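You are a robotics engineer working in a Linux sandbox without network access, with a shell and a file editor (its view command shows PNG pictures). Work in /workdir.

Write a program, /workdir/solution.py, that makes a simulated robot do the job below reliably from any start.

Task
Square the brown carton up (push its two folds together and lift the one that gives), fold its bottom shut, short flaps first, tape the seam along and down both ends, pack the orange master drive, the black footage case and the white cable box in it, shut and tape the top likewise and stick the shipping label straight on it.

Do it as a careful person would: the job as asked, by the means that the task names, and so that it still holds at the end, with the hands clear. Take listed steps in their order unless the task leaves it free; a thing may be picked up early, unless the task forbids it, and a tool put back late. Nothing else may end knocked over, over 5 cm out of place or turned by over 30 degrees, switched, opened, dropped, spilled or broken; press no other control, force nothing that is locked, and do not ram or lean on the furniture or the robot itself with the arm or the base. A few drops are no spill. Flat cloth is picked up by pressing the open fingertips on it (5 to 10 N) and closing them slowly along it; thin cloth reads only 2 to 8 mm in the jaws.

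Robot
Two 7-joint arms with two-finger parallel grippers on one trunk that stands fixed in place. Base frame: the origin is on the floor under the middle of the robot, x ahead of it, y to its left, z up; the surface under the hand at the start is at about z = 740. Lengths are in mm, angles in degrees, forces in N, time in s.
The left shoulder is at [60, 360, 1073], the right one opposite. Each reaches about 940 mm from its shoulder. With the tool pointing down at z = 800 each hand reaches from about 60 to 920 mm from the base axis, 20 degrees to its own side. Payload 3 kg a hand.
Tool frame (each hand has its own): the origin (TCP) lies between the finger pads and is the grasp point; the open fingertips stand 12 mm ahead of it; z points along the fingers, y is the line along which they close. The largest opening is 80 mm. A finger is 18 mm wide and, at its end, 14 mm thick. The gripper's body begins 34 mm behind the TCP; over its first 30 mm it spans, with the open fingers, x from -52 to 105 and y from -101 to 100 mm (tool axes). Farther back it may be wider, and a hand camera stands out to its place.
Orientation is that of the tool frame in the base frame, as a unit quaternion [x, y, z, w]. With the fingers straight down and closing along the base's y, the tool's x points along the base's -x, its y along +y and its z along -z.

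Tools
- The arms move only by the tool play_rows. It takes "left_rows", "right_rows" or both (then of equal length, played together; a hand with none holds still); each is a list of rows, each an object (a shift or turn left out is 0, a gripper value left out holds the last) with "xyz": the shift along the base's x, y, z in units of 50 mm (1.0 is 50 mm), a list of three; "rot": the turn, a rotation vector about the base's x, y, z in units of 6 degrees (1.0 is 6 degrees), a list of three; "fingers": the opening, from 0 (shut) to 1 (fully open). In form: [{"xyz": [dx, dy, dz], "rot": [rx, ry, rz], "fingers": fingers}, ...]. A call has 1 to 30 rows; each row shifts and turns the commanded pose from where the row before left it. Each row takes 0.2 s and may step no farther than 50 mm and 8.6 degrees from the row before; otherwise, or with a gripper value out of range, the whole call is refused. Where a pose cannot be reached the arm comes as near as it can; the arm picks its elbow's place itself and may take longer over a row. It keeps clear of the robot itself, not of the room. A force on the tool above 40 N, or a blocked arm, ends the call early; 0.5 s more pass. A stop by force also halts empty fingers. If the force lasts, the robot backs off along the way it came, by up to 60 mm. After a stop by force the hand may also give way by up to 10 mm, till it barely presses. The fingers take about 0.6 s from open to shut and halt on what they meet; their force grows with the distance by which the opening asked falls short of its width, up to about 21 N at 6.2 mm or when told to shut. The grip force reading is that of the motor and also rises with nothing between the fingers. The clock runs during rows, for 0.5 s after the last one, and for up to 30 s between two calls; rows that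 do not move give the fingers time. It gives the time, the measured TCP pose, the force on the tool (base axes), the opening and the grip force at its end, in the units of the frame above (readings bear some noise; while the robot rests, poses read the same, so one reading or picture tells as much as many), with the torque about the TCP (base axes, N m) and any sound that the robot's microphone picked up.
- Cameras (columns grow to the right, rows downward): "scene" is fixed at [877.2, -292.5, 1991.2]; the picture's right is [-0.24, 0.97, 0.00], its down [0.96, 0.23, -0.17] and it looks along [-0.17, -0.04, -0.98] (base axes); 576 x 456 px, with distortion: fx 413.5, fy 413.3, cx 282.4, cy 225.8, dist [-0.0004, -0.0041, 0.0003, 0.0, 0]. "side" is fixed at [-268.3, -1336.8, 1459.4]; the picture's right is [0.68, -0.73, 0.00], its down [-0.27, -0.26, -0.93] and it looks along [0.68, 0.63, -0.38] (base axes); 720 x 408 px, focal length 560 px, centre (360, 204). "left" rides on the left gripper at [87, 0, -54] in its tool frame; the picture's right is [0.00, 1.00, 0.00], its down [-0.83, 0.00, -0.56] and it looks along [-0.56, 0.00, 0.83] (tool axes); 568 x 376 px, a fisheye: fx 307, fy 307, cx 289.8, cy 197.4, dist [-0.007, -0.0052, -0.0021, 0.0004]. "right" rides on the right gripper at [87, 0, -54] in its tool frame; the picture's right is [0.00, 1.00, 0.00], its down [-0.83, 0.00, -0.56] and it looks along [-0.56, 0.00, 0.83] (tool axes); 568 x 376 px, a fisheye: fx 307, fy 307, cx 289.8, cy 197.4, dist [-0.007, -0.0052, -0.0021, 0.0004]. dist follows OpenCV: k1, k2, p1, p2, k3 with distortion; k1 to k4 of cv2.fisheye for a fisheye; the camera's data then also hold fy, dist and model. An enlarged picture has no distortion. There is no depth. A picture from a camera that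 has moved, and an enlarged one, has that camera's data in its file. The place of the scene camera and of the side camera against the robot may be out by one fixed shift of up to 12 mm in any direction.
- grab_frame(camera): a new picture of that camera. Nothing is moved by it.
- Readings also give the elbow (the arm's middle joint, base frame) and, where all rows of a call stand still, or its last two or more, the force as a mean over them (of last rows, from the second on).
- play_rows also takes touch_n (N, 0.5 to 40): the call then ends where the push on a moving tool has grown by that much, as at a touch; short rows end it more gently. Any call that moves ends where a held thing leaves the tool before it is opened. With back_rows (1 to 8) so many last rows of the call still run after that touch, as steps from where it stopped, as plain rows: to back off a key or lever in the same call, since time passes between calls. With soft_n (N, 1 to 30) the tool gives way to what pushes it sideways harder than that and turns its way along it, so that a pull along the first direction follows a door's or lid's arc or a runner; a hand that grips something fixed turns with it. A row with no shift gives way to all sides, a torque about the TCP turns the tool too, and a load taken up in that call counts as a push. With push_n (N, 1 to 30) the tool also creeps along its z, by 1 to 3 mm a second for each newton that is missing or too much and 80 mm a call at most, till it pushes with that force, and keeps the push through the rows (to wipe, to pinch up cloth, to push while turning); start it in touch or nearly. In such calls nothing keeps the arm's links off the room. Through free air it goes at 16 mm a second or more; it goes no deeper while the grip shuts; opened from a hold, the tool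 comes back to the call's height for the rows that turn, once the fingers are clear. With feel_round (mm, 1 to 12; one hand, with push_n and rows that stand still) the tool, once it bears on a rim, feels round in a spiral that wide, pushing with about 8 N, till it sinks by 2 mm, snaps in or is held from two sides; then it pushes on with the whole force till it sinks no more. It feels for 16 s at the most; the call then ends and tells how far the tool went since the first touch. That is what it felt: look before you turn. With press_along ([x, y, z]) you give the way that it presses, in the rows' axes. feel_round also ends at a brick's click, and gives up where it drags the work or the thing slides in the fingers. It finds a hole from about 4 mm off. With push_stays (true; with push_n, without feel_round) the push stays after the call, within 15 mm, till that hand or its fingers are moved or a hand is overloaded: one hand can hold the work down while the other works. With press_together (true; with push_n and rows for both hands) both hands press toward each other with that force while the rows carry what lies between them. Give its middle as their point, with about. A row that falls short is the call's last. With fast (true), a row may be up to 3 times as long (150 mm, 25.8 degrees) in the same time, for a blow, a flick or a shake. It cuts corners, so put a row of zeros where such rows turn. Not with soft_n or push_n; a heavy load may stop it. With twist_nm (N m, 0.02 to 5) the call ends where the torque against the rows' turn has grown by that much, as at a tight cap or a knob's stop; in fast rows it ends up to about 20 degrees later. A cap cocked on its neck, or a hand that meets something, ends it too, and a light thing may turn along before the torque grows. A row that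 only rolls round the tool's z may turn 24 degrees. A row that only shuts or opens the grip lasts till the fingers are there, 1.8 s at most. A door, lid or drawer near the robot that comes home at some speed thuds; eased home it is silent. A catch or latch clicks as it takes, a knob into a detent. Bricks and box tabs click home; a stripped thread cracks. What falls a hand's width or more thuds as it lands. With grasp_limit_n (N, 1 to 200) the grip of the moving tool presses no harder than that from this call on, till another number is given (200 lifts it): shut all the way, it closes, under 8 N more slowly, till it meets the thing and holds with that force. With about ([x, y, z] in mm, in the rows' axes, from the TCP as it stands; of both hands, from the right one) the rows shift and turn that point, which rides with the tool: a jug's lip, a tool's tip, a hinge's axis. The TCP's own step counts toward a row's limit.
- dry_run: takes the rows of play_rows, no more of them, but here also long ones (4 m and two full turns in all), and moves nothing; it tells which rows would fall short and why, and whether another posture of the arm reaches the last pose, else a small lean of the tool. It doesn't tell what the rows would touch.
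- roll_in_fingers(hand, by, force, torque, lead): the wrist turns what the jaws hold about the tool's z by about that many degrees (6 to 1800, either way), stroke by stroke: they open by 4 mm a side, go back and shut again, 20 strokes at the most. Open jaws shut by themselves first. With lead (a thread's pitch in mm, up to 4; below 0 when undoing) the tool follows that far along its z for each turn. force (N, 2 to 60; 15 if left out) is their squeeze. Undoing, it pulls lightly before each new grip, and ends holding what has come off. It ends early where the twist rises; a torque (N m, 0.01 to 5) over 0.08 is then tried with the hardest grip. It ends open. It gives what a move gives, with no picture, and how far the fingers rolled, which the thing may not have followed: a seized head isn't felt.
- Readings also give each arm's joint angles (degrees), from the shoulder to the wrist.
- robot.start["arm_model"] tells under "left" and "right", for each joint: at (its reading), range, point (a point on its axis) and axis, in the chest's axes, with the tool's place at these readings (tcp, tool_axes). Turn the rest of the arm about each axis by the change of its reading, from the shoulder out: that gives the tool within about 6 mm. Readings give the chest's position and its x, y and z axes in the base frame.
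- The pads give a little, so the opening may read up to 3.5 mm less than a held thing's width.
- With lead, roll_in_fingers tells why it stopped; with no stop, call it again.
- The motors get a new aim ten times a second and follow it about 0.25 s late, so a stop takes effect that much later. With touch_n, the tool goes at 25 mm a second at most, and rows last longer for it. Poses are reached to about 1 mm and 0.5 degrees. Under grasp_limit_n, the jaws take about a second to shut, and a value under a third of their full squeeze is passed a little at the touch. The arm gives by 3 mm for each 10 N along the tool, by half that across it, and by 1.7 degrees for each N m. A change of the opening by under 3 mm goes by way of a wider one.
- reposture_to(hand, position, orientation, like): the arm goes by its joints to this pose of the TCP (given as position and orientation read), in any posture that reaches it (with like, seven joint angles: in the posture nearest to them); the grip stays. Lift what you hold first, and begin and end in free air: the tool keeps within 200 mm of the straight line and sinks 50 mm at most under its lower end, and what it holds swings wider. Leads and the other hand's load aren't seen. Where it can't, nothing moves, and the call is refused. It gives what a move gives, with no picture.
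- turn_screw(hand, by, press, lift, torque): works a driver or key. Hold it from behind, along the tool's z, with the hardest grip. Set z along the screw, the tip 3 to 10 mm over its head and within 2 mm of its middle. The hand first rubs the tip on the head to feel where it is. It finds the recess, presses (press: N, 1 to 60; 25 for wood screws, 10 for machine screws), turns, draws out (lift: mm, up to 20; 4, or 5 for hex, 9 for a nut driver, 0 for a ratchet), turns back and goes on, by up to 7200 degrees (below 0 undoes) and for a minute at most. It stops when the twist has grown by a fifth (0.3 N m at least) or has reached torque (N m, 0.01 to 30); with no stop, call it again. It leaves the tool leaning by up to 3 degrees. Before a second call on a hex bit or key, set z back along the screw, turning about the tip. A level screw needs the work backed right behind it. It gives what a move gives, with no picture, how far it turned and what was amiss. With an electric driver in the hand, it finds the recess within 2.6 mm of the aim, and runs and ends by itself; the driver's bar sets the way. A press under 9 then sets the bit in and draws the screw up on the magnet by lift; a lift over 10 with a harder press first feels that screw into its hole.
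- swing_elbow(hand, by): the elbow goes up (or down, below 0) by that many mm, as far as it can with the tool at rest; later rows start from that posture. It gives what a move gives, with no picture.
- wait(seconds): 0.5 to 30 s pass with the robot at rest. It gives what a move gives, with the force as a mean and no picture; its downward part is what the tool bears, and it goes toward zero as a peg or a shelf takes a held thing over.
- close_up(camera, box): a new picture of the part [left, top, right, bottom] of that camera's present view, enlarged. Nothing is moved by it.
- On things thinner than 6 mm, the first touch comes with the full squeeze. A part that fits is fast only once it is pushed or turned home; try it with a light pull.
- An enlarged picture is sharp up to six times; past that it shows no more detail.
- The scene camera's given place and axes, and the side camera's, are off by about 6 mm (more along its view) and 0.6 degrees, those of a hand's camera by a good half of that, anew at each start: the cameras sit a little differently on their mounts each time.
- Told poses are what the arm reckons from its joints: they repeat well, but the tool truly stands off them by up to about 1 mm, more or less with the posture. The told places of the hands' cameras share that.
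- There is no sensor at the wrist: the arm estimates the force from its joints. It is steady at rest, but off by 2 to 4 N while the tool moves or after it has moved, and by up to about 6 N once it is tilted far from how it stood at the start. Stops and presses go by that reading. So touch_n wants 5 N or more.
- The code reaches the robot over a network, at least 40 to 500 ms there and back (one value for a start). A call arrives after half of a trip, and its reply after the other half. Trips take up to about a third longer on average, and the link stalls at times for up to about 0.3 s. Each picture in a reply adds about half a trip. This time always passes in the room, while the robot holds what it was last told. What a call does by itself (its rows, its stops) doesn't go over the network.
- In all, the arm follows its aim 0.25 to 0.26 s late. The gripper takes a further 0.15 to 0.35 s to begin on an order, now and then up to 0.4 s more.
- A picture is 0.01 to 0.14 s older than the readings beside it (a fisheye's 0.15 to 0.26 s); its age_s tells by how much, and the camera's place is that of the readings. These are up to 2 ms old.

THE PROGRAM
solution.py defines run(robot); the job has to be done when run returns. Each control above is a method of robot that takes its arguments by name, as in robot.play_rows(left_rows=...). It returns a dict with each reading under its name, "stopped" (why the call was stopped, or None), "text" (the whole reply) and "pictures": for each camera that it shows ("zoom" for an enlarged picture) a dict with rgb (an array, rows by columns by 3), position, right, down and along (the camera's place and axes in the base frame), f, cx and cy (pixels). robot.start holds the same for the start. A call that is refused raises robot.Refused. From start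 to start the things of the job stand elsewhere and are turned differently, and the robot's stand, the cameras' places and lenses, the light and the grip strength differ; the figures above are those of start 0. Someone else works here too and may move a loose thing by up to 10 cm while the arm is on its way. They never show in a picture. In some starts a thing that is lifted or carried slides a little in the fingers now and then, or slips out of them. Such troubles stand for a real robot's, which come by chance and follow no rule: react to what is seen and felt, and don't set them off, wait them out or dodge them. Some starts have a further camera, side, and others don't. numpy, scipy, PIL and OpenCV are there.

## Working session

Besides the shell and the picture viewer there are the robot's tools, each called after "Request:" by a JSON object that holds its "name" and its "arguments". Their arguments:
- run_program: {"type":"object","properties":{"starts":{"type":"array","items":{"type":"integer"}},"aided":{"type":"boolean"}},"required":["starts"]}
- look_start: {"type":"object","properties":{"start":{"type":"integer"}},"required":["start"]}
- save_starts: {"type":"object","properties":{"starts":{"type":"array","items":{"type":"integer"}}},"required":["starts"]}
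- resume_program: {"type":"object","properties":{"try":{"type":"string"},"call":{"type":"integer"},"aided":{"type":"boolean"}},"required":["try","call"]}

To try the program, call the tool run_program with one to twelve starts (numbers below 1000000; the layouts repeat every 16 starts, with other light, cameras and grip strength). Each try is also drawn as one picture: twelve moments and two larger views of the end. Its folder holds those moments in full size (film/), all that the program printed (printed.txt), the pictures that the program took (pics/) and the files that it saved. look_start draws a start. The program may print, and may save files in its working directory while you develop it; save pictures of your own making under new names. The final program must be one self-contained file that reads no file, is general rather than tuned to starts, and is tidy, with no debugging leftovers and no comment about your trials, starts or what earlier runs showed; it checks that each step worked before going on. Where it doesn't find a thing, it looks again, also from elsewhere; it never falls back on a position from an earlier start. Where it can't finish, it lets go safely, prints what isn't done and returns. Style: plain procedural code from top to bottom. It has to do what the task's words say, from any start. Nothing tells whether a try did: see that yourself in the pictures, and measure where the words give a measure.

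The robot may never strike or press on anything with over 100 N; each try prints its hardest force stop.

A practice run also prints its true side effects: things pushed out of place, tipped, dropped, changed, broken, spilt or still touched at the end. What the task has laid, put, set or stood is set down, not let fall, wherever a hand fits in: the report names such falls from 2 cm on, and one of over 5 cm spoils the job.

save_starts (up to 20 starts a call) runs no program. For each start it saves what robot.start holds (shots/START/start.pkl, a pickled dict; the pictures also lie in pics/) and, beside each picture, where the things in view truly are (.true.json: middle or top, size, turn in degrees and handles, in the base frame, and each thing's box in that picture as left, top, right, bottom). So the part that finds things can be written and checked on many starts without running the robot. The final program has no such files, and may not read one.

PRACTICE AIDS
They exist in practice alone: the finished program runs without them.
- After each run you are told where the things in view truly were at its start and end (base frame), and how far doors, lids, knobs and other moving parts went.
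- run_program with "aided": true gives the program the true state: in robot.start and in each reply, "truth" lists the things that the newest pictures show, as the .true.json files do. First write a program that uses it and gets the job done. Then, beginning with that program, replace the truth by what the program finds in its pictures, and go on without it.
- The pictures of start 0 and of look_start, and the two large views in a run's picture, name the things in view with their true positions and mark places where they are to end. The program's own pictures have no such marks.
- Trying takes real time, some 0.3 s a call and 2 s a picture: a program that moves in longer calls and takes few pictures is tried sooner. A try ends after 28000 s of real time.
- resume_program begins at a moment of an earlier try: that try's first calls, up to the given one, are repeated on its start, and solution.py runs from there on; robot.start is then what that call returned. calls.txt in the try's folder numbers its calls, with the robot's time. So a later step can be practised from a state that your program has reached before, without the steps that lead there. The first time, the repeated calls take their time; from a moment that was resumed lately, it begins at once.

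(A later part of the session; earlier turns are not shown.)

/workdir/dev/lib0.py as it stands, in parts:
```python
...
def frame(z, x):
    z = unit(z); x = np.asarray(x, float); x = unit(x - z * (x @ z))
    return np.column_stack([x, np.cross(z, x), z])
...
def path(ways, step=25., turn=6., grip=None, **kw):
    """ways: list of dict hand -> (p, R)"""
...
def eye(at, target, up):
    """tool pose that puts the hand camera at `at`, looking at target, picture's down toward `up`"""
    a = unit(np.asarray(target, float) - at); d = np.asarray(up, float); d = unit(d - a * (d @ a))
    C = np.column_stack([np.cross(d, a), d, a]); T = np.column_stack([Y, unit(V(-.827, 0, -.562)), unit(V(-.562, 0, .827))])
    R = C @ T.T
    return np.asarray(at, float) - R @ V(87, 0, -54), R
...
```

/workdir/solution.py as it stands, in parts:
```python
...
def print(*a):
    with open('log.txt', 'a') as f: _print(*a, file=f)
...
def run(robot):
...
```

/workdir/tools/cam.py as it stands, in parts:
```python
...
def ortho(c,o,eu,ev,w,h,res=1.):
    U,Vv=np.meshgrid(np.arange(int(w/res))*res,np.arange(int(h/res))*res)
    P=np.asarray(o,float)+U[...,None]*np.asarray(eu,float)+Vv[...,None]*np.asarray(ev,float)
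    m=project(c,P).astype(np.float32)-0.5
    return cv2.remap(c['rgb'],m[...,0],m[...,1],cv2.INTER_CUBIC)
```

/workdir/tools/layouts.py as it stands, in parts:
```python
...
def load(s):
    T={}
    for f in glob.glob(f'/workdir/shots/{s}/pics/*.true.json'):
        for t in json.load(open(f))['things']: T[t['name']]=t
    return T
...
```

View /workdir/start0/pics/000_scene.png

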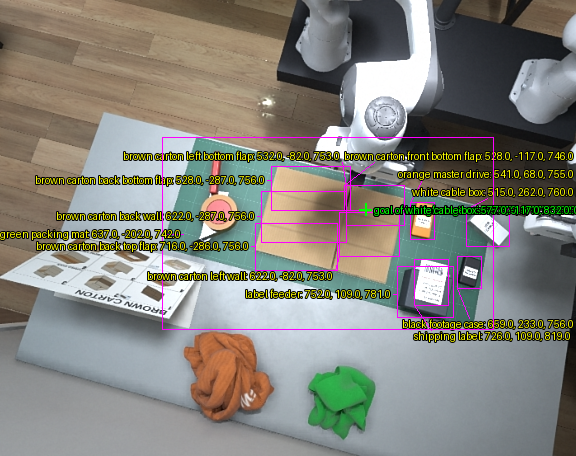

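```bash
cd /workdir; cat tools/layouts.py | head -40; python3 - <<E
import json,glob,pickle,numpy as np
for s in range(16):
    T={}
    for f in glob.glob(f'shots/{s}/pics/*.true.json'):
        for t in json.load(open(f))['things']: T[t['name']]=t
    c=pickle.load(open(f'shots/{s}/start.pkl','rb'))['pictures']['scene']
    o=f'{s:2d} cam {np.round(c["position"]).astype(int)} f{c["f"]:.0f}'
    for n,k in (('green packing mat','mat'),('red tape gun','gun'),('orange master drive','or'),('black footage case','bk'),('white cable box','wh')):
        t=T.get(n)
        o+=f' {k} '+(f"{t['centre'][0]:.0f},{t['centre'][1]:.0f},{t['yaw']:.0f}" if t else '-')
    print(o)
print(sorted(T)); print(T['red tape gun'])
E
python3 - <<E
s=open('/workdir/runs/021_start2/solution.py').read()
print(s[s.rfind("def run(robot)"):])
s=open('/workdir/runs/029_start0/solution.py').read()
print(s[s.rfind("def run(robot)"):])
E
cat runs/021_start2/log.txt | cut -c1-170
```

```text
import json,glob,numpy as np,cv2
def load(s):
    T={}
    for f in glob.glob(f'/workdir/shots/{s}/pics/*.true.json'):
        for t in json.load(open(f))['things']: T[t['name']]=t
    return T
if __name__=='__main__':
  ims=[]
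  for s in range(16):
    T=load(s); im=np.full((330,460,3),255,np.uint8)
    def P(p): return (int(200-p[1]*.3),int(370-p[0]*.3))
    def rect(c,sz,yaw,col):
        a=np.radians(yaw); u=np.array([np.cos(a),np.sin(a)]); v=np.array([-u[1],u[0]])
        cv2.polylines(im,[np.array([P(np.array(c[:2])+i*u*sz[0]/2+j*v*sz[1]/2) for i,j in((1,1),(1,-1),(-1,-1),(-1,1))])],True,col,1,cv2.LINE_AA); return u,v
    m=T['green packing mat']; o=f"{s} mat {m['centre'][:2]} {m['yaw']}"
    for n,t in T.items():
        if 'size' in t and 'centre' in t:
            u,v=rect(t['centre'],t['size'],t['yaw'],(0,0,0))
            if n=='brown carton':
                cc=np.array(t['centre'][:2])+85*u; rect(cc,(410,272),t['yaw'],(0,100,200)); o+=f" carton {(cc-m['centre'][:2]).round()} {t['yaw']}"
            if n=='red tape gun': o+=f" gun {(np.array(t['centre'])-m['centre'])[:2]} {t['yaw']}"
            if n=='label feeder': o+=f" feeder {(np.array(t['centre'])-m['centre'])[:2]} {t['yaw']}"
    cv2.circle(im,P((60,360)),int(805*.3),(255,0,0)); cv2.circle(im,P((60,-360)),int(805*.3),(0,0,255))
    cv2.putText(im,str(s),(5,20),0,.7,(0,0,0)); ims.append(im); print(o)
  cv2.imwrite('/workdir/pics/lay.png',np.vstack([np.hstack(ims[i:i+4]) for i in range(0,16,4)]))
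 0 cam [ 877 -292 1991] f414 mat 637,-202,-90 gun - or 541,68,-88 bk 659,233,-94 wh 515,262,152
 1 cam [ 761 -173 1989] f420 mat 495,-270,-90 gun 504,-616,10 or 476,-9,-83 bk 528,154,-98 wh 438,287,83
 2 cam [ 728 -398 2007] f435 mat 595,-270,-90 gun - or 479,10,-115 bk 448,135,100 wh 568,217,79
 3 cam [ 381  142 2033] f332 mat 545,-170,-90 gun - or 450,100,-88 bk 576,404,28 wh 407,177,-81
 4 cam [ 333 -224 2023] f503 mat 695,-220,-90 gun - or 583,24,96 bk 567,122,-46 wh 644,313,171
 5 cam [ 764 -334 1991] f432 mat 545,-220,-90 gun - or 577,264,50 bk 445,135,-93 wh 432,239,-86
 6 cam [ 292 -273 1956] f482 mat 636,-219,-91 gun - or 555,32,92 bk 680,229,10 wh 571,170,35
 7 cam [ 598 -412 2050] f430 mat 545,-320,-90 gun - or 450,-50,-88 bk 477,217,-116 wh 441,42,-112
 8 cam [ 679 -181 2045] f392 mat 595,-170,-90 gun - or 551,86,-73 bk 429,150,177 wh 518,364,-146
 9 cam [ 800 -288 1967] f421 mat 545,-320,-90 gun - or 420,-108,125 bk 624,120,117 wh 403,155,-160
10 cam [ 688   36 2000] f359 mat 588,-157,-90 gun - or 647,309,-77 bk 522,105,-113 wh 448,305,-24
11 cam [  89  -72 2297] f567 mat 545,-304,-90 gun - or 420,216,-93 bk 410,25,140 wh 531,87,120
12 cam [ 194  172 2270] f481 mat 540,-268,-89 gun - or 402,207,103 bk 546,74,-176 wh 525,248,-147
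13 cam [ 652 -416 2038] f444 mat 495,-270,-90 gun - or 400,0,-88 bk 496,297,-4 wh 540,184,-118
14 cam [ 669 -340 2022] f424 mat 537,-267,-91 gun - or 607,163,-114 bk 418,64,-26 wh 459,221,-166
15 cam [ 173 -166 1944] f493 mat 595,-220,-90 gun - or 473,257,100 bk 466,38,-88 wh 635,266,-126
['black footage case', 'brown carton', 'brown carton back bottom flap', 'brown carton back top flap', 'brown carton back wall', 'brown carton front bottom flap', 'brown carton front top flap', 'brown carton inside', 'brown carton left top flap', 'brown carton left wall', 'brown carton right bottom flap', 'brown carton right wall', 'green packing mat', 'orange master drive', 'shipping label', 'white cable box']
def run(robot):
    init(robot,126); t0=time.time()
    c=V(621,-286,934.6); d=-X
    RL=rot(V(1,1,0),-30)@rot(Z,-45)@DOWN
    ph=c+V(-70,0,0)-RL@V(0,0,12)+V(0,0,4.5)
    go('left',ph+V(0,0,90),RL,grip=60); go('left',ph+V(0,0,5),step=8); show('l','l','fbf bbf')
    go('left',ph-V(0,0,9),step=3); grab('side'); show('l','l','fbf bbf')
    Rg=rot(Z,10)@DOWN; pg=V(570,-631,768)
    go('right',pg+V(0,0,260),Rg,grip=60); go('right',pg); fingers('right',0); by('right',(0,0,330)); show('gun','r')
    go('right',*gpose(c+V(123.6+50,-150,60),d,0)); go('right',*gpose(c+V(123.6+50,0,-55),d,0)); show('at','r'); gun()
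    go('right',*gpose(c+V(123.6+20,0,-55),d,0)); zoom('right',c+V(123,0,-55),70)
    by('right',(-15,0,0),touch_n=5,step=1.5); show('touch',parts='fbf bbf')
    by('right',(-2,0,0)); zoom('scene',c+V(123,0,-20),90); show('press',parts='fbf bbf')
    for k in range(2): by('right',(0,0,25),step=5); show('up')
    zoom('scene',c+V(123,0,-20),90); zoom('right',c+V(123,0,-20),70); zoom('side',c+V(0,0,20),200); carton('fbf bbf')

def run(robot):
    init(robot,0); out={'pads':[]}
    path([{'left':(V(420,600,1120),rot(Z,35)@DOWN),'right':(V(440,-560,1120),rot(Z,-30)@DOWN)},{'left':(V(150,740,1120),rot(Z,75)@DOWN),'right':(V(150,-740,1120),rot(Z,-75)@DOWN)}],step=45,turn=8,grip={'right':0}); show('park')
    out['scene']=grab('scene'); out['truth']=dict(S['truth']); m=np.array(S['truth']['green packing mat']['centre'])
    out['zooms']=[zoom('scene',m+V(20,y,0),r) for y,r in ((-346,190),(0,290),(380,250))]
    out['items']={n:zoom('scene',S['truth'][n]['centre'],100) for n in ('orange master drive','black footage case','white cable box','shipping label') if n in S['truth']}
    R=rot(X,80)@rot(Z,-90)@DOWN
    go('right',V(450,-450,1120),rot(X,40)@rot(Z,-90)@DOWN,step=45,turn=8)
    for x,y,z in ((500,-120,1050),(680,-120,860),(680,120,1050),(500,120,860),(590,0,830),(590,0,1080)):
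        go('right',V(x,m[1]+y,z),R,step=45,turn=8); show('at','r'); out['pads'].append((meas('right'),zoom('scene',meas('right')[0],80)))
    pickle.dump(out,open('data.pkl','wb'))

[129] l |l 547,-281,961 d0.4,0.4,6.8 F0,3,9 o59.5 C 621,-385,880 y2 t90 bbf=74 fbf=81 
[131] l |l 547,-282,948 d0.5,0.1,7.1 F-0,2,11 o59.2 C 621,-383,880 y2 t90 bbf=90 fbf=90 
[135] gun |r 570,-630,1098 F0,1,-5 o22.0
   extra {'right hand out of reach, approached as far as the arm can': 'row 9 (row 9: the arm is stretched; short by 14.0 mm and 5.0 degrees)'}
   STOP 
   extra {'right hand out of reach, approached as far as the arm can': 'row 1 (row 1: the arm is stretched; short by 20.0 mm and 5.0 degrees)'}
   STOP 
[137] at |r 672,-550,1126 F-0,1,-3 o22.0
     in tool -36,17,-5 T [-0.2, -0.06, 0.11] q -26,56,2,24,24,132,9
   extra {'right hand out of reach, approached as far as the arm can': 'row 1 (row 1: the arm is stretched; short by 11.0 mm and 3.0 degrees)'}
   STOP 
[140] touch |l 548,-282,948 d1.0,-0.3,7.1 F-1,1,11 o59.5 |r 661,-538,1122 F1,2,-3 o22.0 C 622,-383,880 y2 t90 bbf=90 fbf=90 
[143] press |l 548,-282,948 d1.0,-0.2,7.1 F-1,2,11 o59.5 |r 658,-538,1123 F1,1,-5 o22.0 C 622,-383,880 y2 t90 bbf=90 fbf=90 
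[144] up |l 548,-282,948 d1.0,-0.0,7.1 F-1,3,11 o59.5 |r 658,-539,1148 F-1,2,-4 o22.0
   extra {'right hand out of reach, approached as far as the arm can': 'row 5 (row 5: the arm is stretched; short by 6.0 mm and 0.0 degrees)'}
   STOP 
[145] up |l 548,-282,948 d1.0,-0.1,7.1 F-0,1,11 o59.5 |r 657,-538,1167 F0,2,-3 o22.0
     C 622,-383,880 y2 t90 bbf=90 fbf=90 Traceback (most recent call last):
  File "<stdin>", line 12, in <module>
KeyError: 'red tape gun'
```

```bash
cd /workdir; python3 tools/layouts.py; ls -t pics | head -3
```

```text
0 mat [637.0, -202.0] -90.0 carton [-15.   0.] -90.0 feeder [115. 311.] -90.0
1 mat [495.0, -270.0] -90.0 carton [82. -1.] -14.0 feeder [116. 310.] -90.0 gun [   9. -346.] 10.0
2 mat [595.0, -270.0] -90.0 carton [-15.   0.] -90.0 feeder [116. 310.] -90.0
3 mat [545.0, -170.0] -90.0 carton [30. -5.] -11.0 feeder [116. 310.] -90.0
4 mat [695.0, -220.0] -90.0 carton [-39. -46.] -90.0 feeder [116. 310.] -90.0
5 mat [545.0, -220.0] -90.0 carton [-15.   0.] -90.0 feeder [116. 310.] -90.0
6 mat [636.0, -219.0] -91.0 carton [-15.   0.] -91.0 feeder [120. 308.] -91.0
7 mat [545.0, -320.0] -90.0 carton [-15.   0.] -90.0 feeder [116. 310.] -90.0
8 mat [595.0, -170.0] -90.0 carton [-15.   0.] -90.0 feeder [116. 310.] -90.0
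9 mat [545.0, -320.0] -90.0 carton [118. -11.] -51.0 feeder [116. 310.] -90.0
10 mat [588.0, -157.0] -90.0 carton [-15.   0.] -90.0 feeder [117. 309.] -90.0
11 mat [545.0, -304.0] -90.0 carton [-15.   0.] -90.0 feeder [117. 309.] -90.0
12 mat [540.0, -268.0] -89.0 carton [-15.  -1.] -89.0 feeder [113. 311.] -89.0
13 mat [495.0, -270.0] -90.0 carton [96. 21.] -9.0 feeder [116. 310.] -90.0
14 mat [537.0, -267.0] -91.0 carton [-15.   0.] -91.0
15 mat [595.0, -220.0] -90.0 carton [-15.   0.] -90.0
lay.png
m.png
m2.png
```

View /workdir/pics/lay.png

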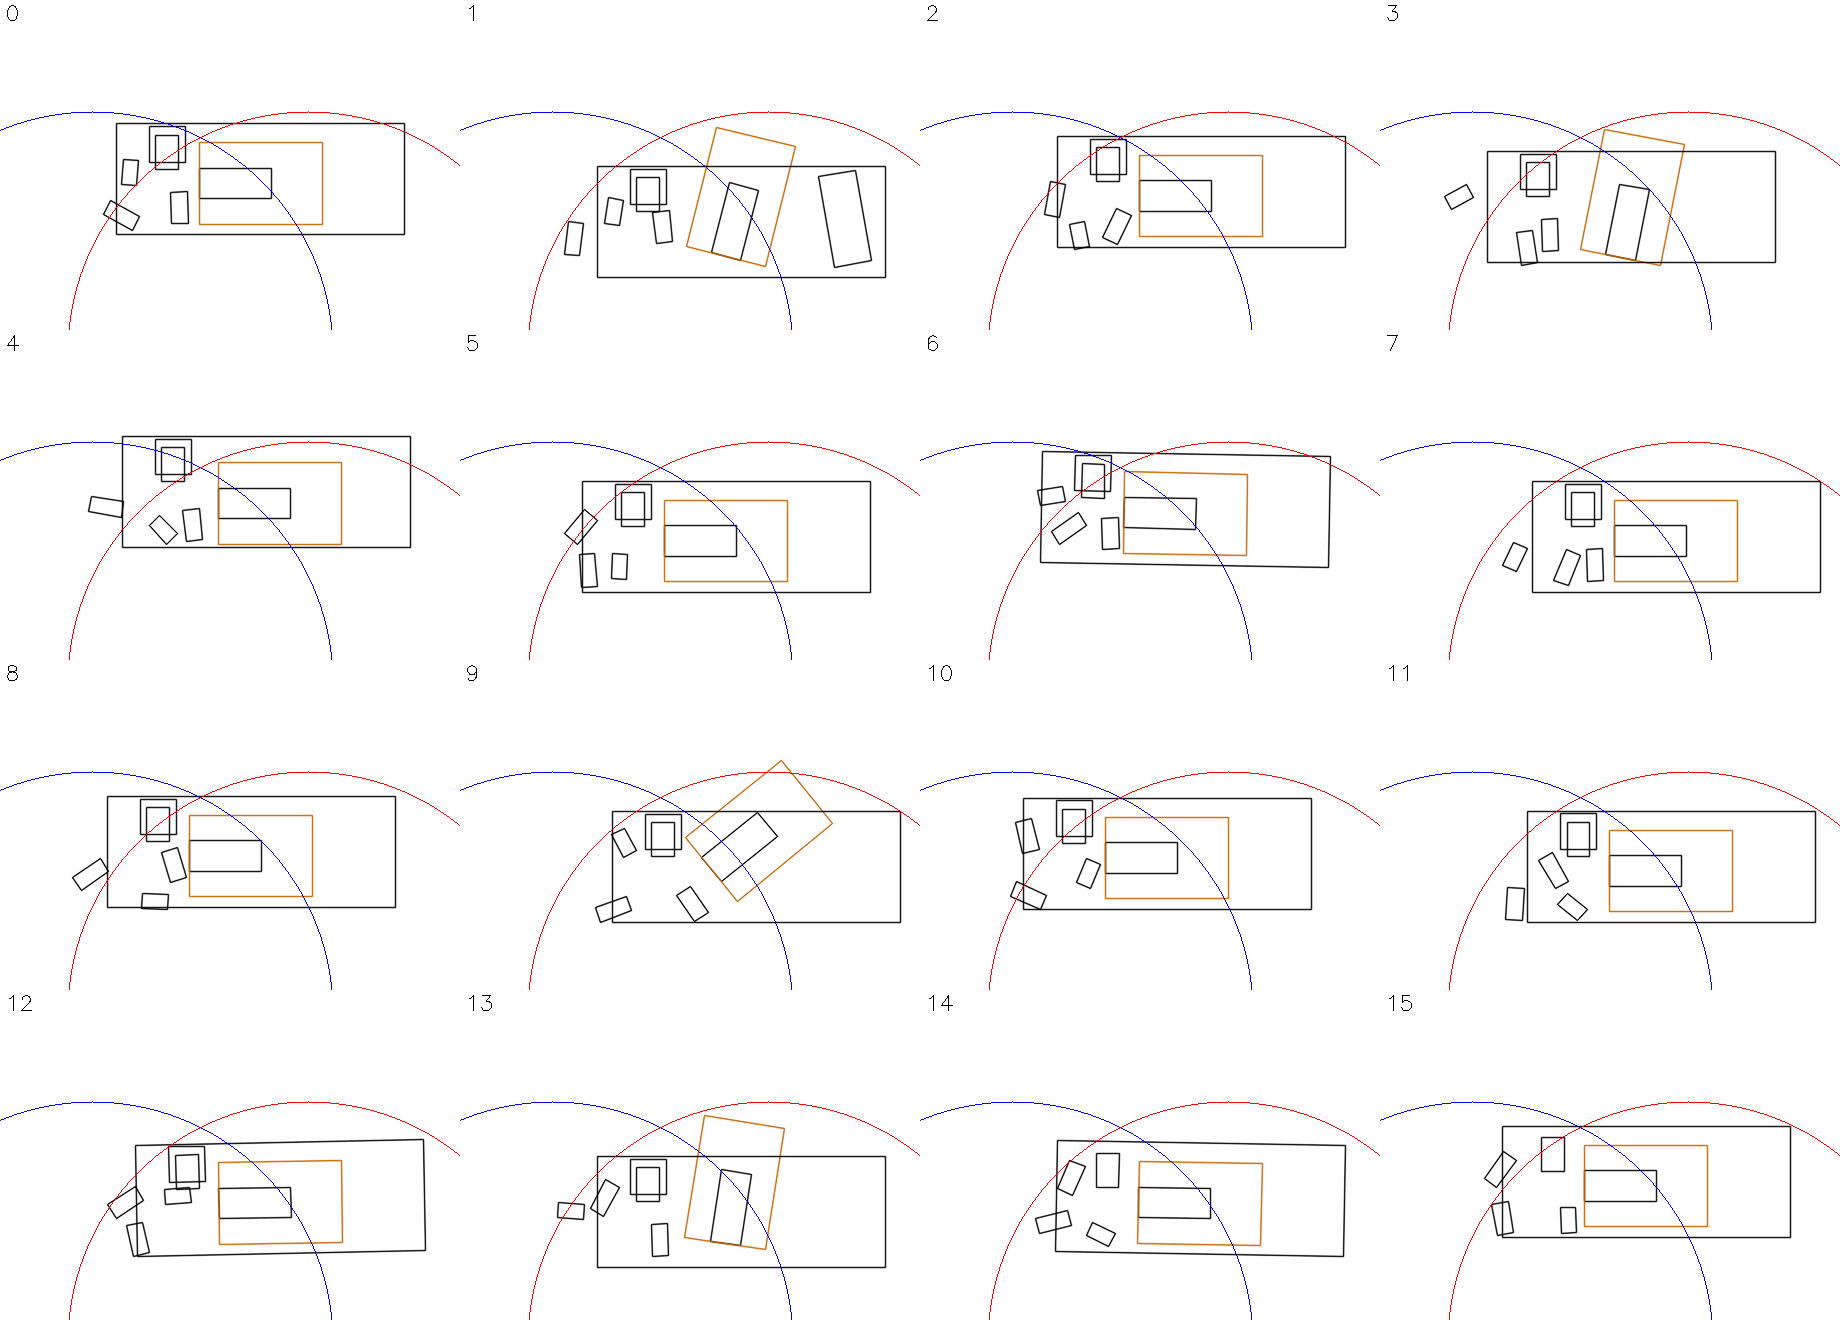

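```bash
cd /workdir; python3 - <<E
import pickle,sys,numpy as np,cv2
sys.path.insert(0,'tools'); from cam import *
ims=[]
for s in (0,3,9,10,12,15):
    d=pickle.load(open(f'runs/029_start{s}/data.pkl','rb')); c=d['scene']
    c={k:(np.array(v,float) if k in('position','right','down','along') else v) for k,v in c.items()}
    ims.append(ortho(c,(1200,600,744),(0,-1,0),(-1,0,0),1600,950,2.2))
    print(s,d['truth'].get('red tape gun'), [k for k in d['truth'] if 'carton' not in k])
Image.fromarray(np.vstack([np.hstack(ims[i:i+2]) for i in (0,2,4)])).save('pics/m.png')
E
```

```text
0 None ['orange master drive', 'black footage case', 'white cable box', 'shipping label', 'green packing mat', 'label feeder']
3 None ['orange master drive', 'black footage case', 'white cable box', 'shipping label', 'label feeder', 'green packing mat']
9 None ['orange master drive', 'black footage case', 'white cable box', 'shipping label', 'green packing mat', 'label feeder']
10 None ['orange master drive', 'black footage case', 'white cable box', 'shipping label', 'label feeder', 'green packing mat']
12 None ['orange master drive', 'black footage case', 'white cable box', 'shipping label', 'label feeder', 'green packing mat']
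15 None ['orange master drive', 'black footage case', 'white cable box', 'shipping label', 'green packing mat']
```

View /workdir/pics/m.png

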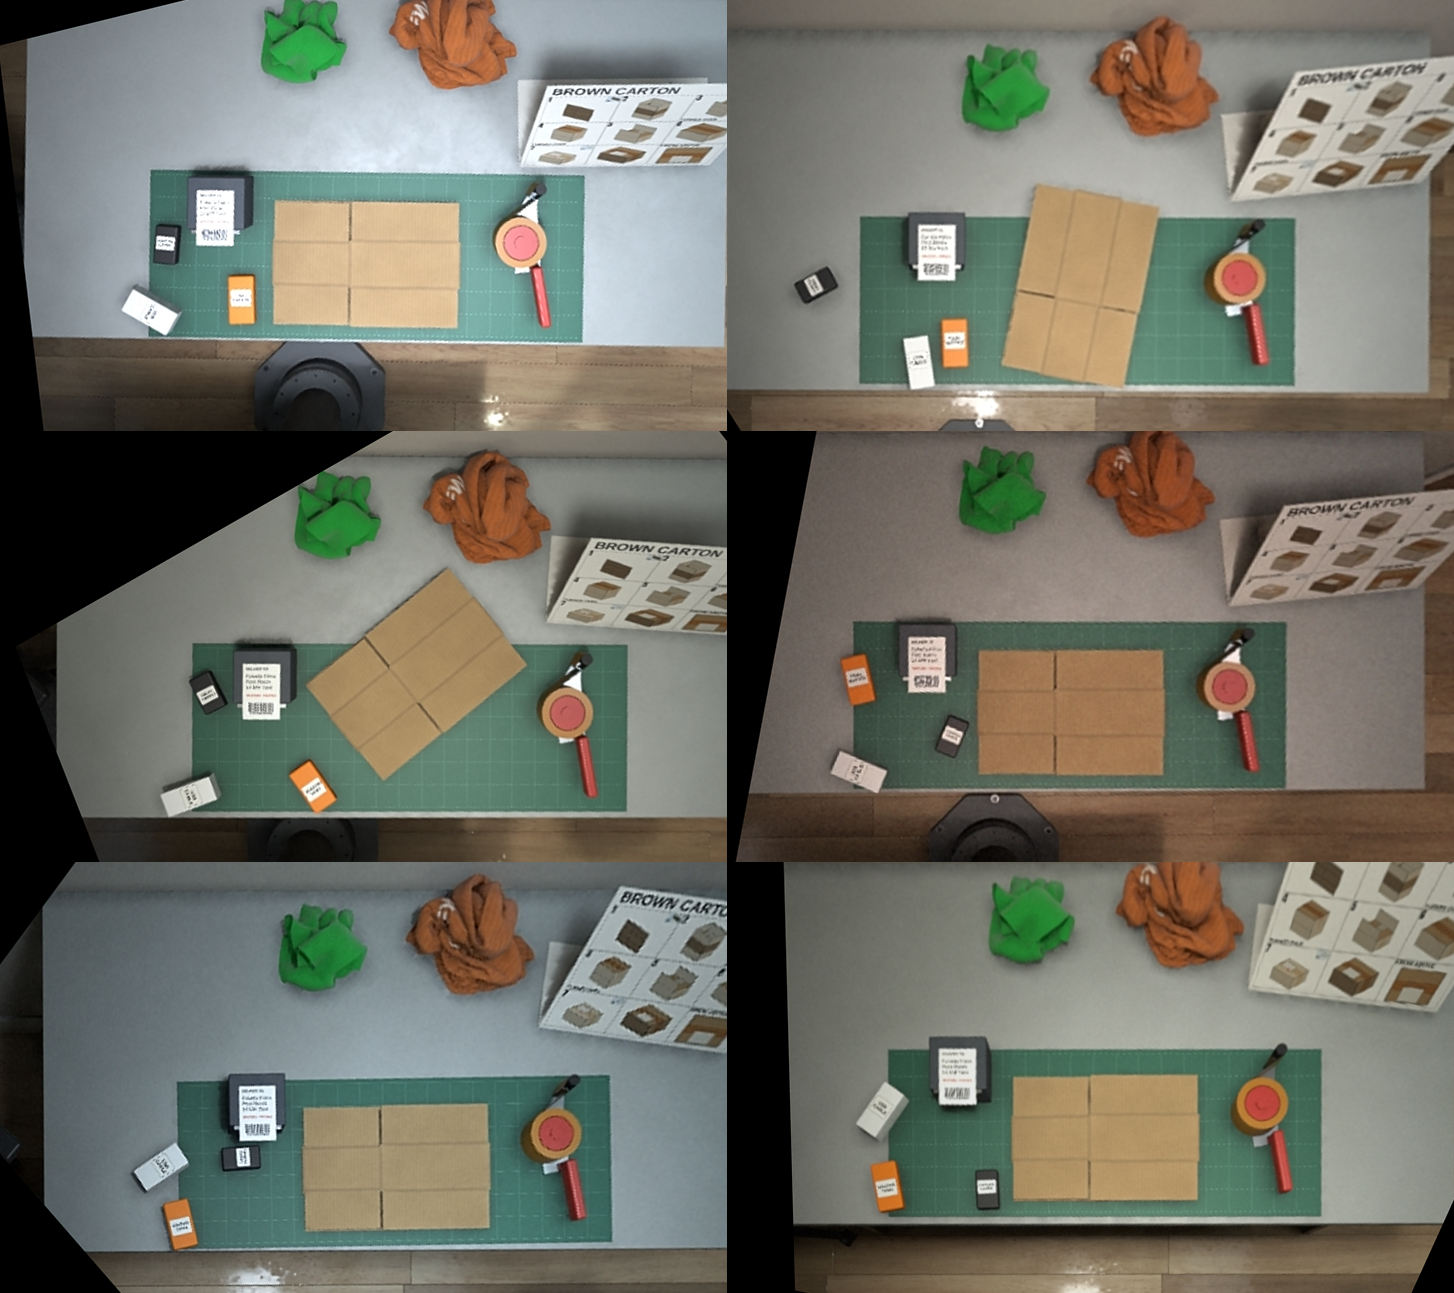

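```bash
cd /workdir; python3 - <<E
import pickle,sys,numpy as np,cv2
sys.path.insert(0,'tools'); from cam import *
rows=[]
A=lambda c:{k:(np.array(v,float) if k in('position','right','down','along') else v) for k,v in c.items()}
for s in (0,3,9,10,12,15):
    d=pickle.load(open(f'runs/029_start{s}/data.pkl','rb')); ims=[]
    for (p,R),c in d['pads']:
        c=A(c); im=ortho(c,p+R@[9,-50,50],R[:,1],-R[:,2],100,100,0.45); ims.append(im)
    rows.append(np.hstack(ims))
print(R, c['rgb'].shape, c['f'], d['scene']['rgb'].shape)
Image.fromarray(np.vstack(rows)).save('pics/m.png')
E
```

```text
[[ 0.   1.   0. ]
 [ 0.2 -0.   1. ]
 [ 1.   0.  -0.2]] (454, 576, 3) 2730.4 (456, 576, 3)
```

View /workdir/pics/m.png

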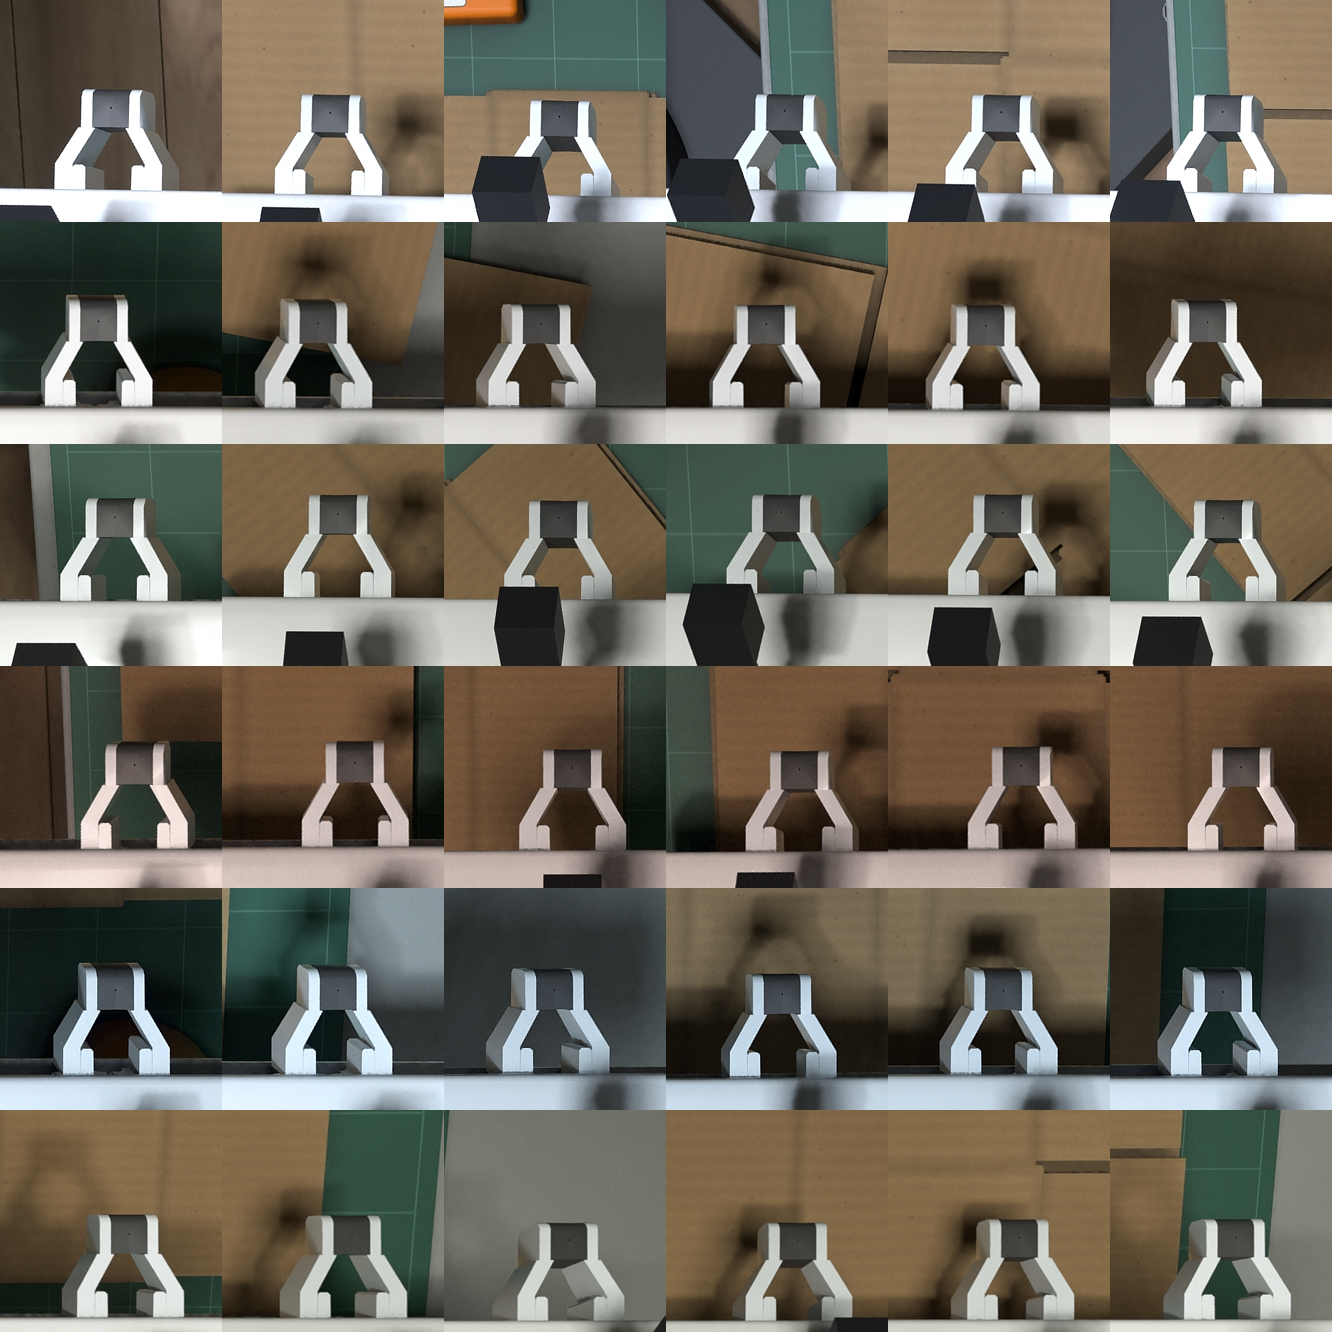

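```bash
mkdir -p /workdir/src; cd /workdir/src; cat > a_base.py <<'E'
"""Squares up a flat carton, shuts and tapes its bottom, packs it, shuts and tapes its top and labels it.

Lengths are in mm, angles in degrees. A pose is (position, rotation matrix); a spot is (x, y, yaw) on the table.
"""
import cv2
import numpy as np
from scipy.ndimage import map_coordinates
from scipy.optimize import least_squares, minimize
from scipy.spatial.transform import Rotation

X, Y, Z = np.eye(3)
DOWN = np.diag([-1.0, 1.0, -1.0])
SIDE = {'left': 1, 'right': -1}

TABLE, MAT = 740.0, 744.0
CARD = 3.6
HALF_LONG, HALF_SHORT = 120.0, 85.0
WALL, FLAP = 102.0, 85.0
ITEMS = {
    'orange master drive': ((105, 56, 22), 'warm'),
    'black footage case': ((85, 50, 24), 'dark'),
    'white cable box': ((110, 52, 32), 'bright'),
}
LABEL, LABEL_Z = (114, 76), 819.0

state = {}


class Unfinished(Exception):
    """A step could not be done."""


# ---------------------------------------------------------------- geometry

def vec(*values):
    return np.array(values, float)


def rot(axis, angle):
    return Rotation.from_rotvec(np.radians(angle) * np.asarray(axis, float) / np.linalg.norm(axis)).as_matrix()


def sin(angle):
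    return np.sin(np.radians(angle))


def cos(angle):
    return np.cos(np.radians(angle))


def wrap(angle, period=360):
    return (angle + period / 2) % period - period / 2


def at(spot, points):
    """Points given in a spot's own axes, in the base frame."""
    c, s = cos(spot[2]), sin(spot[2])
    return np.asarray(points, float) @ np.array([[c, s, 0], [-s, c, 0], [0, 0, 1]]) + (spot[0], spot[1], 0)


def within(spot, points):
    """Points of the base frame in a spot's own axes."""
    return (np.asarray(points, float) - (spot[0], spot[1], 0)) @ rot(Z, spot[2])


def pose_at(spot, position, rotation):
    return at(spot, position), rot(Z, spot[2]) @ rotation


def block(length, width, *heights):
    """Corners of a centred rectangle at each of the heights."""
    return np.array([(i * length / 2, j * width / 2, z) for z in heights for i in (-1, 1) for j in (-1, 1)])

E
cat > c_vision.py <<'E'

# ---------------------------------------------------------------- pictures

def project(view, points):
    """Picture coordinates of points in the base frame."""
    x, y, z = np.moveaxis((np.asarray(points, float) - view['position']) @ view['axes'], -1, 0)
    k = view.get('dist')
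    if view.get('model') == 'fisheye':
        radius = np.hypot(x, y) + 1e-9
        angle = np.arctan2(radius, z)
        scale = angle * np.polyval([k[3], k[2], k[1], k[0], 1], angle ** 2) / radius
    elif k is not None:
        scale = np.polyval([k[4], k[1], k[0], 1], np.minimum((x * x + y * y) / z ** 2, 1.5)) / z
    else:
        scale = 1 / z
    return np.stack([view['cx'] + view['f'] * x * scale, view['cy'] + view.get('fy', view['f']) * y * scale], -1) - 0.5


def as_view(picture, correction=np.zeros(6)):
    """A picture with its camera's place and axes, shifted and turned by the correction."""
    axes = np.column_stack([picture['right'], picture['down'], picture['along']])
    turn = Rotation.from_rotvec(correction[3:], degrees=True).as_matrix()
    return dict(picture, position=picture['position'] + correction[:3], axes=turn @ axes)


def tone(view, kind):
    """How warm, green, red, bright or dark each pixel is. Logarithms make contrasts independent of the light."""
    r, g, b = np.moveaxis(np.log(view['rgb'].astype(np.float32) + 12), -1, 0)
    return {'warm': r - b, 'green': g - r, 'red': r - g, 'bright': (r + b) / 2, 'dark': -g}[kind]


def rectify(view, image, centre, rows, columns, reach, grain):
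    """The image redrawn on a square of a plane, grain mm a pixel; NaN where the picture does not show it."""
    steps = np.arange(-round(reach / grain), round(reach / grain) + 1) * grain
    points = centre + steps[:, None, None] * rows + steps[None, :, None] * columns
    pixels = project(view, points).astype(np.float32)
    return cv2.remap(image, pixels[..., 0], pixels[..., 1], cv2.INTER_LINEAR, borderValue=np.nan), points


def find_rectangle(view, kind, size, centre, reach, yaws=range(-90, 90, 5), allowed=None, grain=3):
    """Spot and contrast of the level rectangle that stands out best from its surroundings on all four sides."""
    image = tone(view, kind)
    half = [round(side / 2 / grain) for side in size[:2]]
    best = (None, -np.inf)
    for yaw in yaws:
        flat, points = rectify(view, image, centre, rot(Z, yaw) @ X, rot(Z, yaw) @ Y, reach + size[0] / 2, grain)
        shown = np.isfinite(flat)
        flat[~shown] = np.median(image)
        contrasts = []
        for axis in (0, 1):
            band = cv2.blur(flat, (2 * half[1] - 1, 3) if axis == 0 else (3, 2 * half[0] - 1))
            contrasts += [np.roll(band, s * (half[axis] - 2), axis) - np.roll(band, s * (half[axis] + 3), axis)
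                          for s in (-1, 1)]
        response = np.sort(contrasts, 0)[:2].mean(0)
        response[~shown | (np.linalg.norm(points - centre, axis=-1) > reach)] = -9
        if allowed:
            response[~allowed(points)] = -9
        index = np.unravel_index(response.argmax(), response.shape)
        if response[index] > best[1]:
            best = (vec(*points[index][:2], yaw), float(response[index]))
    return best


def edge_contrasts(view, image, corners, offset):
    """For each edge of the corners' outline in the picture: its length, and its inner less its outer tone."""
    pixels = project(view, corners)
    hull = pixels[cv2.convexHull(pixels.astype(np.float32), returnPoints=False)[:, 0]]
    edges = np.roll(hull, -1, 0) - hull
    lengths = np.linalg.norm(edges, axis=1) + 1e-9
    outward = (edges[:, ::-1] * (1, -1) * offset / lengths[:, None])[:, None]
    points = hull[:, None] + edges[:, None] * np.linspace(0.06, 0.94, 24)[:, None]
    inner, outer = (map_coordinates(image, (points + s * outward).T[::-1], order=1, mode='nearest') for s in (-1, 1))
    return lengths, (inner - outer).mean(0)


def fit_outline(view, kind, shape, guess, blurs=(8, 4, 1.5), either_sign=False):
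    """Moves the spot, and the shape's own further values, until the shape's outlines lie on edges of the picture.

    Gives the values and the mean contrast along the outlines.
    """
    image, values = tone(view, kind), np.array(guess, float)
    corners = shape(*values[3:])[0]
    per_mm = view['f'] / np.linalg.norm(at(values, corners.mean(0)) - view['position'])
    units = np.ones(len(values))
    units[2:] = np.degrees(2 / np.ptp(corners[:, :2], axis=0).max())

    def misfit(trial, blurred, offset):
        parts = [edge_contrasts(view, blurred, at(trial, part), offset) for part in shape(*trial[3:])]
        lengths, contrasts = np.concatenate(parts, axis=1)
        return -np.average(np.tanh(2 * (np.abs(contrasts) if either_sign else contrasts)) / 2, weights=lengths)

    for blur in blurs:
        blurred = cv2.GaussianBlur(image, (0, 0), 0.7 * blur * per_mm)
        simplex = np.vstack([values, values + np.diag(units) * blur])
        result = minimize(misfit, values, (blurred, max(blur * per_mm, 1)), 'Nelder-Mead',
                          options={'initial_simplex': simplex, 'xatol': 0.05, 'fatol': 1e-4})
        values = result.x
    return values, -result.fun


def find_fingers(view, position, rotation):
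    """Where the upper face of the shut fingertips shows in the picture, or None."""
    grain = 0.4
    flat, points = rectify(view, view['rgb'].min(2).astype(np.float32), position + rotation @ FINGER_FACE,
                           rotation[:, 2], rotation[:, 1], 64, grain)
    template = np.zeros((111, 151), np.float32)
    finger = np.array([(8.2, 9), (13.4, 9), (13.4, -8), (24.5, -25), (24.5, -28), (19.6, -28), (8.2, -10.5)])
    for s in (-1, 1):
        cv2.fillPoly(template, [np.round((finger * (s, 1) / grain + (75, 70)) * 16).astype(np.int32)], 1, shift=4)
    match = cv2.matchTemplate(np.nan_to_num(flat), cv2.GaussianBlur(template, (0, 0), 1), cv2.TM_CCOEFF_NORMED)
    _, likeness, _, (column, row) = cv2.minMaxLoc(match)
    state['likeness'] = likeness
    return project(view, points[row + 70, column + 75]) if likeness > 0.5 else None


def camera_correction(sightings):
    """The shift and turn of the camera that best explain (picture, point, pixel) sightings."""
    def residuals(correction):
        misses = [(project(as_view(picture, correction), point) - pixel)
                  * np.linalg.norm(point - picture['position']) / picture['f'] for picture, point, pixel in sightings]
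        return np.r_[np.ravel(misses) / 0.6, correction[:3] / 8, correction[3:] / 0.8]

    fit = least_squares(residuals, np.zeros(6), loss='soft_l1', f_scale=2)
    state['res'] = fit.fun * 0.6
    return fit.x
FINGER_FACE = vec(9, 0, 0)
E
cat > /workdir/tools/v1.py <<'E'
import pickle,time
exec(open('/workdir/src/a_base.py').read()); exec(open('/workdir/src/c_vision.py').read())
np.set_printoptions(precision=1,suppress=True,linewidth=200)
for s in (0,3,9,10,12,15):
    d=pickle.load(open(f'/workdir/runs/029_start{s}/data.pkl','rb')); T=d['truth']; si=[]; lk=[]; t0=time.time()
    for (p,R),c in d['pads']:
        px=find_fingers(as_view(c),p,R); lk.append(round(state['likeness'],2))
        if px is not None: si.append((c,p+R@FINGER_FACE,px))
    cor=camera_correction(si); print(s,lk,cor,state['res'][:12])
    sc=as_view(d['scene'],cor)
    m,q=find_rectangle(sc,'green',(370,960),vec(600,-240,MAT),560,range(-10,11,2),grain=6)
    m2,q2=fit_outline(sc,'green',lambda:[block(370,960,MAT)],m,(8,4))
    print('  mat',m2[:2]-T['green packing mat']['centre'][:2],m2[2].round(1),round(q,2),round(q2,2))
    l,q=find_rectangle(sc,'bright',LABEL,at(m2,(90,310,LABEL_Z)),120,range(-30,31,5))
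    l2,q2=fit_outline(as_view(d['items']['shipping label'],cor),'bright',lambda:[block(*LABEL,LABEL_Z)],l,(4,1.5))
    print('  label',l2[:2]-T['shipping label']['centre'][:2],l2[2].round(1),round(q,2),round(q2,2))
    for n,(size,kind) in ITEMS.items():
        t=T[n]
        ok=lambda P:(within(m2,P)[...,0]>-190)&(np.abs(within(l2,P)[...,:2]-(26,0)).max(-1)>70)&(within(m2,P)[...,1]>100)
        a,q=find_rectangle(sc,kind,size,at(m2,(0,420,MAT+size[2]-2)),380,allowed=ok)
        z=t['foot_top_z'][0]
        b,q2=fit_outline(as_view(d['items'][n],cor),kind,lambda:[block(*size[:2],z,z+size[2])]+([block(*size[:2],z+size[2])] if kind=='bright' else []),a,(4,2,1),kind=='bright')
        print('  ',n[:6],a[:2]-t['centre'][:2],round(q,2),b[:2]-t['centre'][:2],round(wrap(b[2]-t['yaw']-90,180),1),round(q2,2),t['tilt'])
    print('  time',round(time.time()-t0,1))
E
python3 /workdir/tools/v1.py
```

```text
0 [0.86, 0.87, 0.71, 0.79, 0.84, 0.83] [5.2 3.5 4.4 0.  0.2 0.8] [ 0.1 -0.1 -0.2  0.3 -0.2 -0.  -0.  -0.3  0.1  0.   0.2  0.2]
  mat [-0.5 -1.1] -0.0 0.25 0.2
  label [ 0.6 -2.4] 0.0 0.75 0.47
   orange [ 2.8 -4.1] 0.78 [ 0.8 -1.5] -2.4 0.39 0
   black  [147.2 318.7] 0.34 [147.2 318.7] -21.0 0.0 0
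   white  [ 2.5 -2.7] 0.55 [ 0.5 -1.7] -0.3 0.34 0
  time 2.2
3 [0.87, 0.84, 0.84, 0.87, 0.87, 0.86] [ 3.  -5.   6.6  0.1 -0.1  0.2] [-0.   0.2  0.  -0.2 -0.1 -0.3  0.5 -0.1 -0.4  0.5 -0.1 -0.1]
  mat [ 0.1 -2.2] -0.1 0.23 0.13
  label [ 1.4 -1.8] -0.1 0.89 0.48
   orange [-0.2 -2.2] 0.65 [ 0.7 -1.7] -0.2 0.49 0
   black  [-3.  -5.4] 0.58 [ 1.4 -0.9] 1.4 0.37 0
   white  [ 0.6 -1.5] 0.75 [ 1.  -1.4] -0.4 0.47 0
  time 2.2
9 [0.88, 0.88, 0.89, 0.89, 0.87, 0.89] [ 0.7 -5.7  0.5 -0.6  0.1  0.1] [ 0.1 -0.2  0.  -0.1  0.1 -0.1 -0.  -0.1 -0.   0.3 -0.3  0.3]
  mat [ 0.4 -1.3] -0.1 0.18 0.15
  label [ 0.7 -2.1] -0.1 0.92 0.47
   orange [ 5.1 -2.4] 0.85 [ 0.5 -1.6] 2.5 0.4 0
   black  [  9.8 342.7] 0.35 [  9.8 342.7] -47.0 0.0 0
   white  [-0.5 -4. ] 0.68 [ 1.2 -1.8] 0.4 0.41 0
  time 2.1
10 [0.85, 0.86, 0.87, 0.87, 0.86, 0.87] [-2.7  0.7  7.7 -0.2  0.3 -0.3] [-0.3 -0.1  0.1 -0.2  0.2 -0.1  0.1  0.5 -0.1 -0.2  0.2  0.1]
  mat [-1.8 -1. ] -0.4 0.19 0.15
  label [ 0.5 -2.4] -0.3 0.92 0.47
   orange [ 2.1 -3.1] 0.89 [ 0.1 -2.3] 1.4 0.43 0
   black  [142.  133.4] 0.19 [129.2 111.8] -48.4 0.03 0
   white  [ 0.8 -3.9] 0.67 [ 0.3 -2. ] 0.2 0.36 0
  time 2.2
12 [0.85, 0.78, 0.82, 0.84, 0.82, 0.82] [ 2.9  2.1  8.2 -0.   0.2 -0.3] [-0.   0.  -0.3  0.1  0.1 -0.8  0.2  0.8  0.4 -0.5 -0.4  0.3]
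  mat [-1.1 -1.9] 0.7 0.24 0.19
  label [-0.8 -2.3] 0.7 1.0 0.48
   orange [-0.6 -2.4] 0.89 [-0.6 -3.1] -0.1 0.48 0
   black  [-20.8 455.8] 0.51 [-20.8 455.8] -39.0 0.0 0
   white  [-0.6 -5.8] 0.56 [ 0.2 -2.8] 0.8 0.38 2
  time 2.2
15 [0.86, 0.84, 0.78, 0.86, 0.85, 0.79] [-7.6  9.5 10.7 -0.   0.3 -0. ] [ 0.1  0.1  0.3 -0.1 -0.   0.1 -0.1  0.1 -0.1  0.  -0.2 -0.1]
  mat [-0.3 -1.6] 0.1 0.25 0.19
  label [ 0.9 -1.7] 0.1 1.03 0.49
   orange [-1.1 -4. ] 1.06 [-0.1 -2.1] 3.2 0.38 0
   black  [-26.2 -20.3] 0.28 [-33.6 -22. ] -88.6 0.23 0
   white  [-1.9 -6.9] 0.45 [ 1.7 -0.2] 1.1 0.35 4
  time 2.3
```

```bash
cd /workdir; cat > tools/v2.py <<'E'
import pickle,time
from PIL import Image
exec(open('/workdir/src/a_base.py').read()); exec(open('/workdir/src/c_vision.py').read())
np.set_printoptions(precision=0,suppress=True,linewidth=200)
rows=[]
for s in (0,3,9,10,12,15):
    d=pickle.load(open(f'/workdir/runs/029_start{s}/data.pkl','rb')); T=d['truth']; sc=as_view(d['scene'])
    ims=[cv2.resize(c['rgb'],(288,228),interpolation=cv2.INTER_AREA) for c in list(d['items'].values())+d['zooms'][:1]]
    rows.append(np.hstack(ims))
    si=[(c,p+R@FINGER_FACE,find_fingers(as_view(c),p,R)) for (p,R),c in d['pads']]; sc=as_view(d['scene'],camera_correction(si))
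    m=np.array(T['green packing mat']['centre'])
    def col(P):
        u,v=project(sc,P).round().astype(int); return np.median(sc['rgb'][v-1:v+2,u-1:u+2].reshape(-1,3),0)
    o=[col(m+(-120,-260,0)),col(m+(260,300,0)),col(np.array(T['brown carton']['centre']))]
    for n,(size,k) in ITEMS.items():
        t=T[n]; o.append(col(at((*t['centre'][:2],t['yaw']+90),(size[0]/2-12,0,t['foot_top_z'][1]))))
    print(s,*o)
Image.fromarray(np.vstack(rows)).save('pics/m.png')
E
python3 tools/v2.py
```

```text
0 [123. 176. 169.] [178. 187. 195.] [222. 192. 151.] [255. 184. 101.] [61. 64. 70.] [255. 255. 255.]
3 [ 90. 135. 115.] [159. 159. 152.] [199. 163. 117.] [254. 158.  83.] [42. 41. 41.] [249. 249. 244.]
9 [ 87. 123. 105.] [147. 148. 140.] [173. 144.  99.] [245. 149.  73.] [51. 51. 50.] [214. 216. 207.]
10 [ 80. 103.  87.] [133. 122. 114.] [161. 119.  81.] [188.  91.  33.] [73. 65. 64.] [189. 172. 165.]
12 [ 76. 124. 114.] [129. 142. 148.] [163. 146. 113.] [200. 120.  60.] [60. 67. 73.] [190. 207. 217.]
15 [ 86. 129. 106.] [140. 141. 132.] [178. 147. 101.] [205. 112.  33.] [64. 63. 61.] [200. 201. 191.]
```

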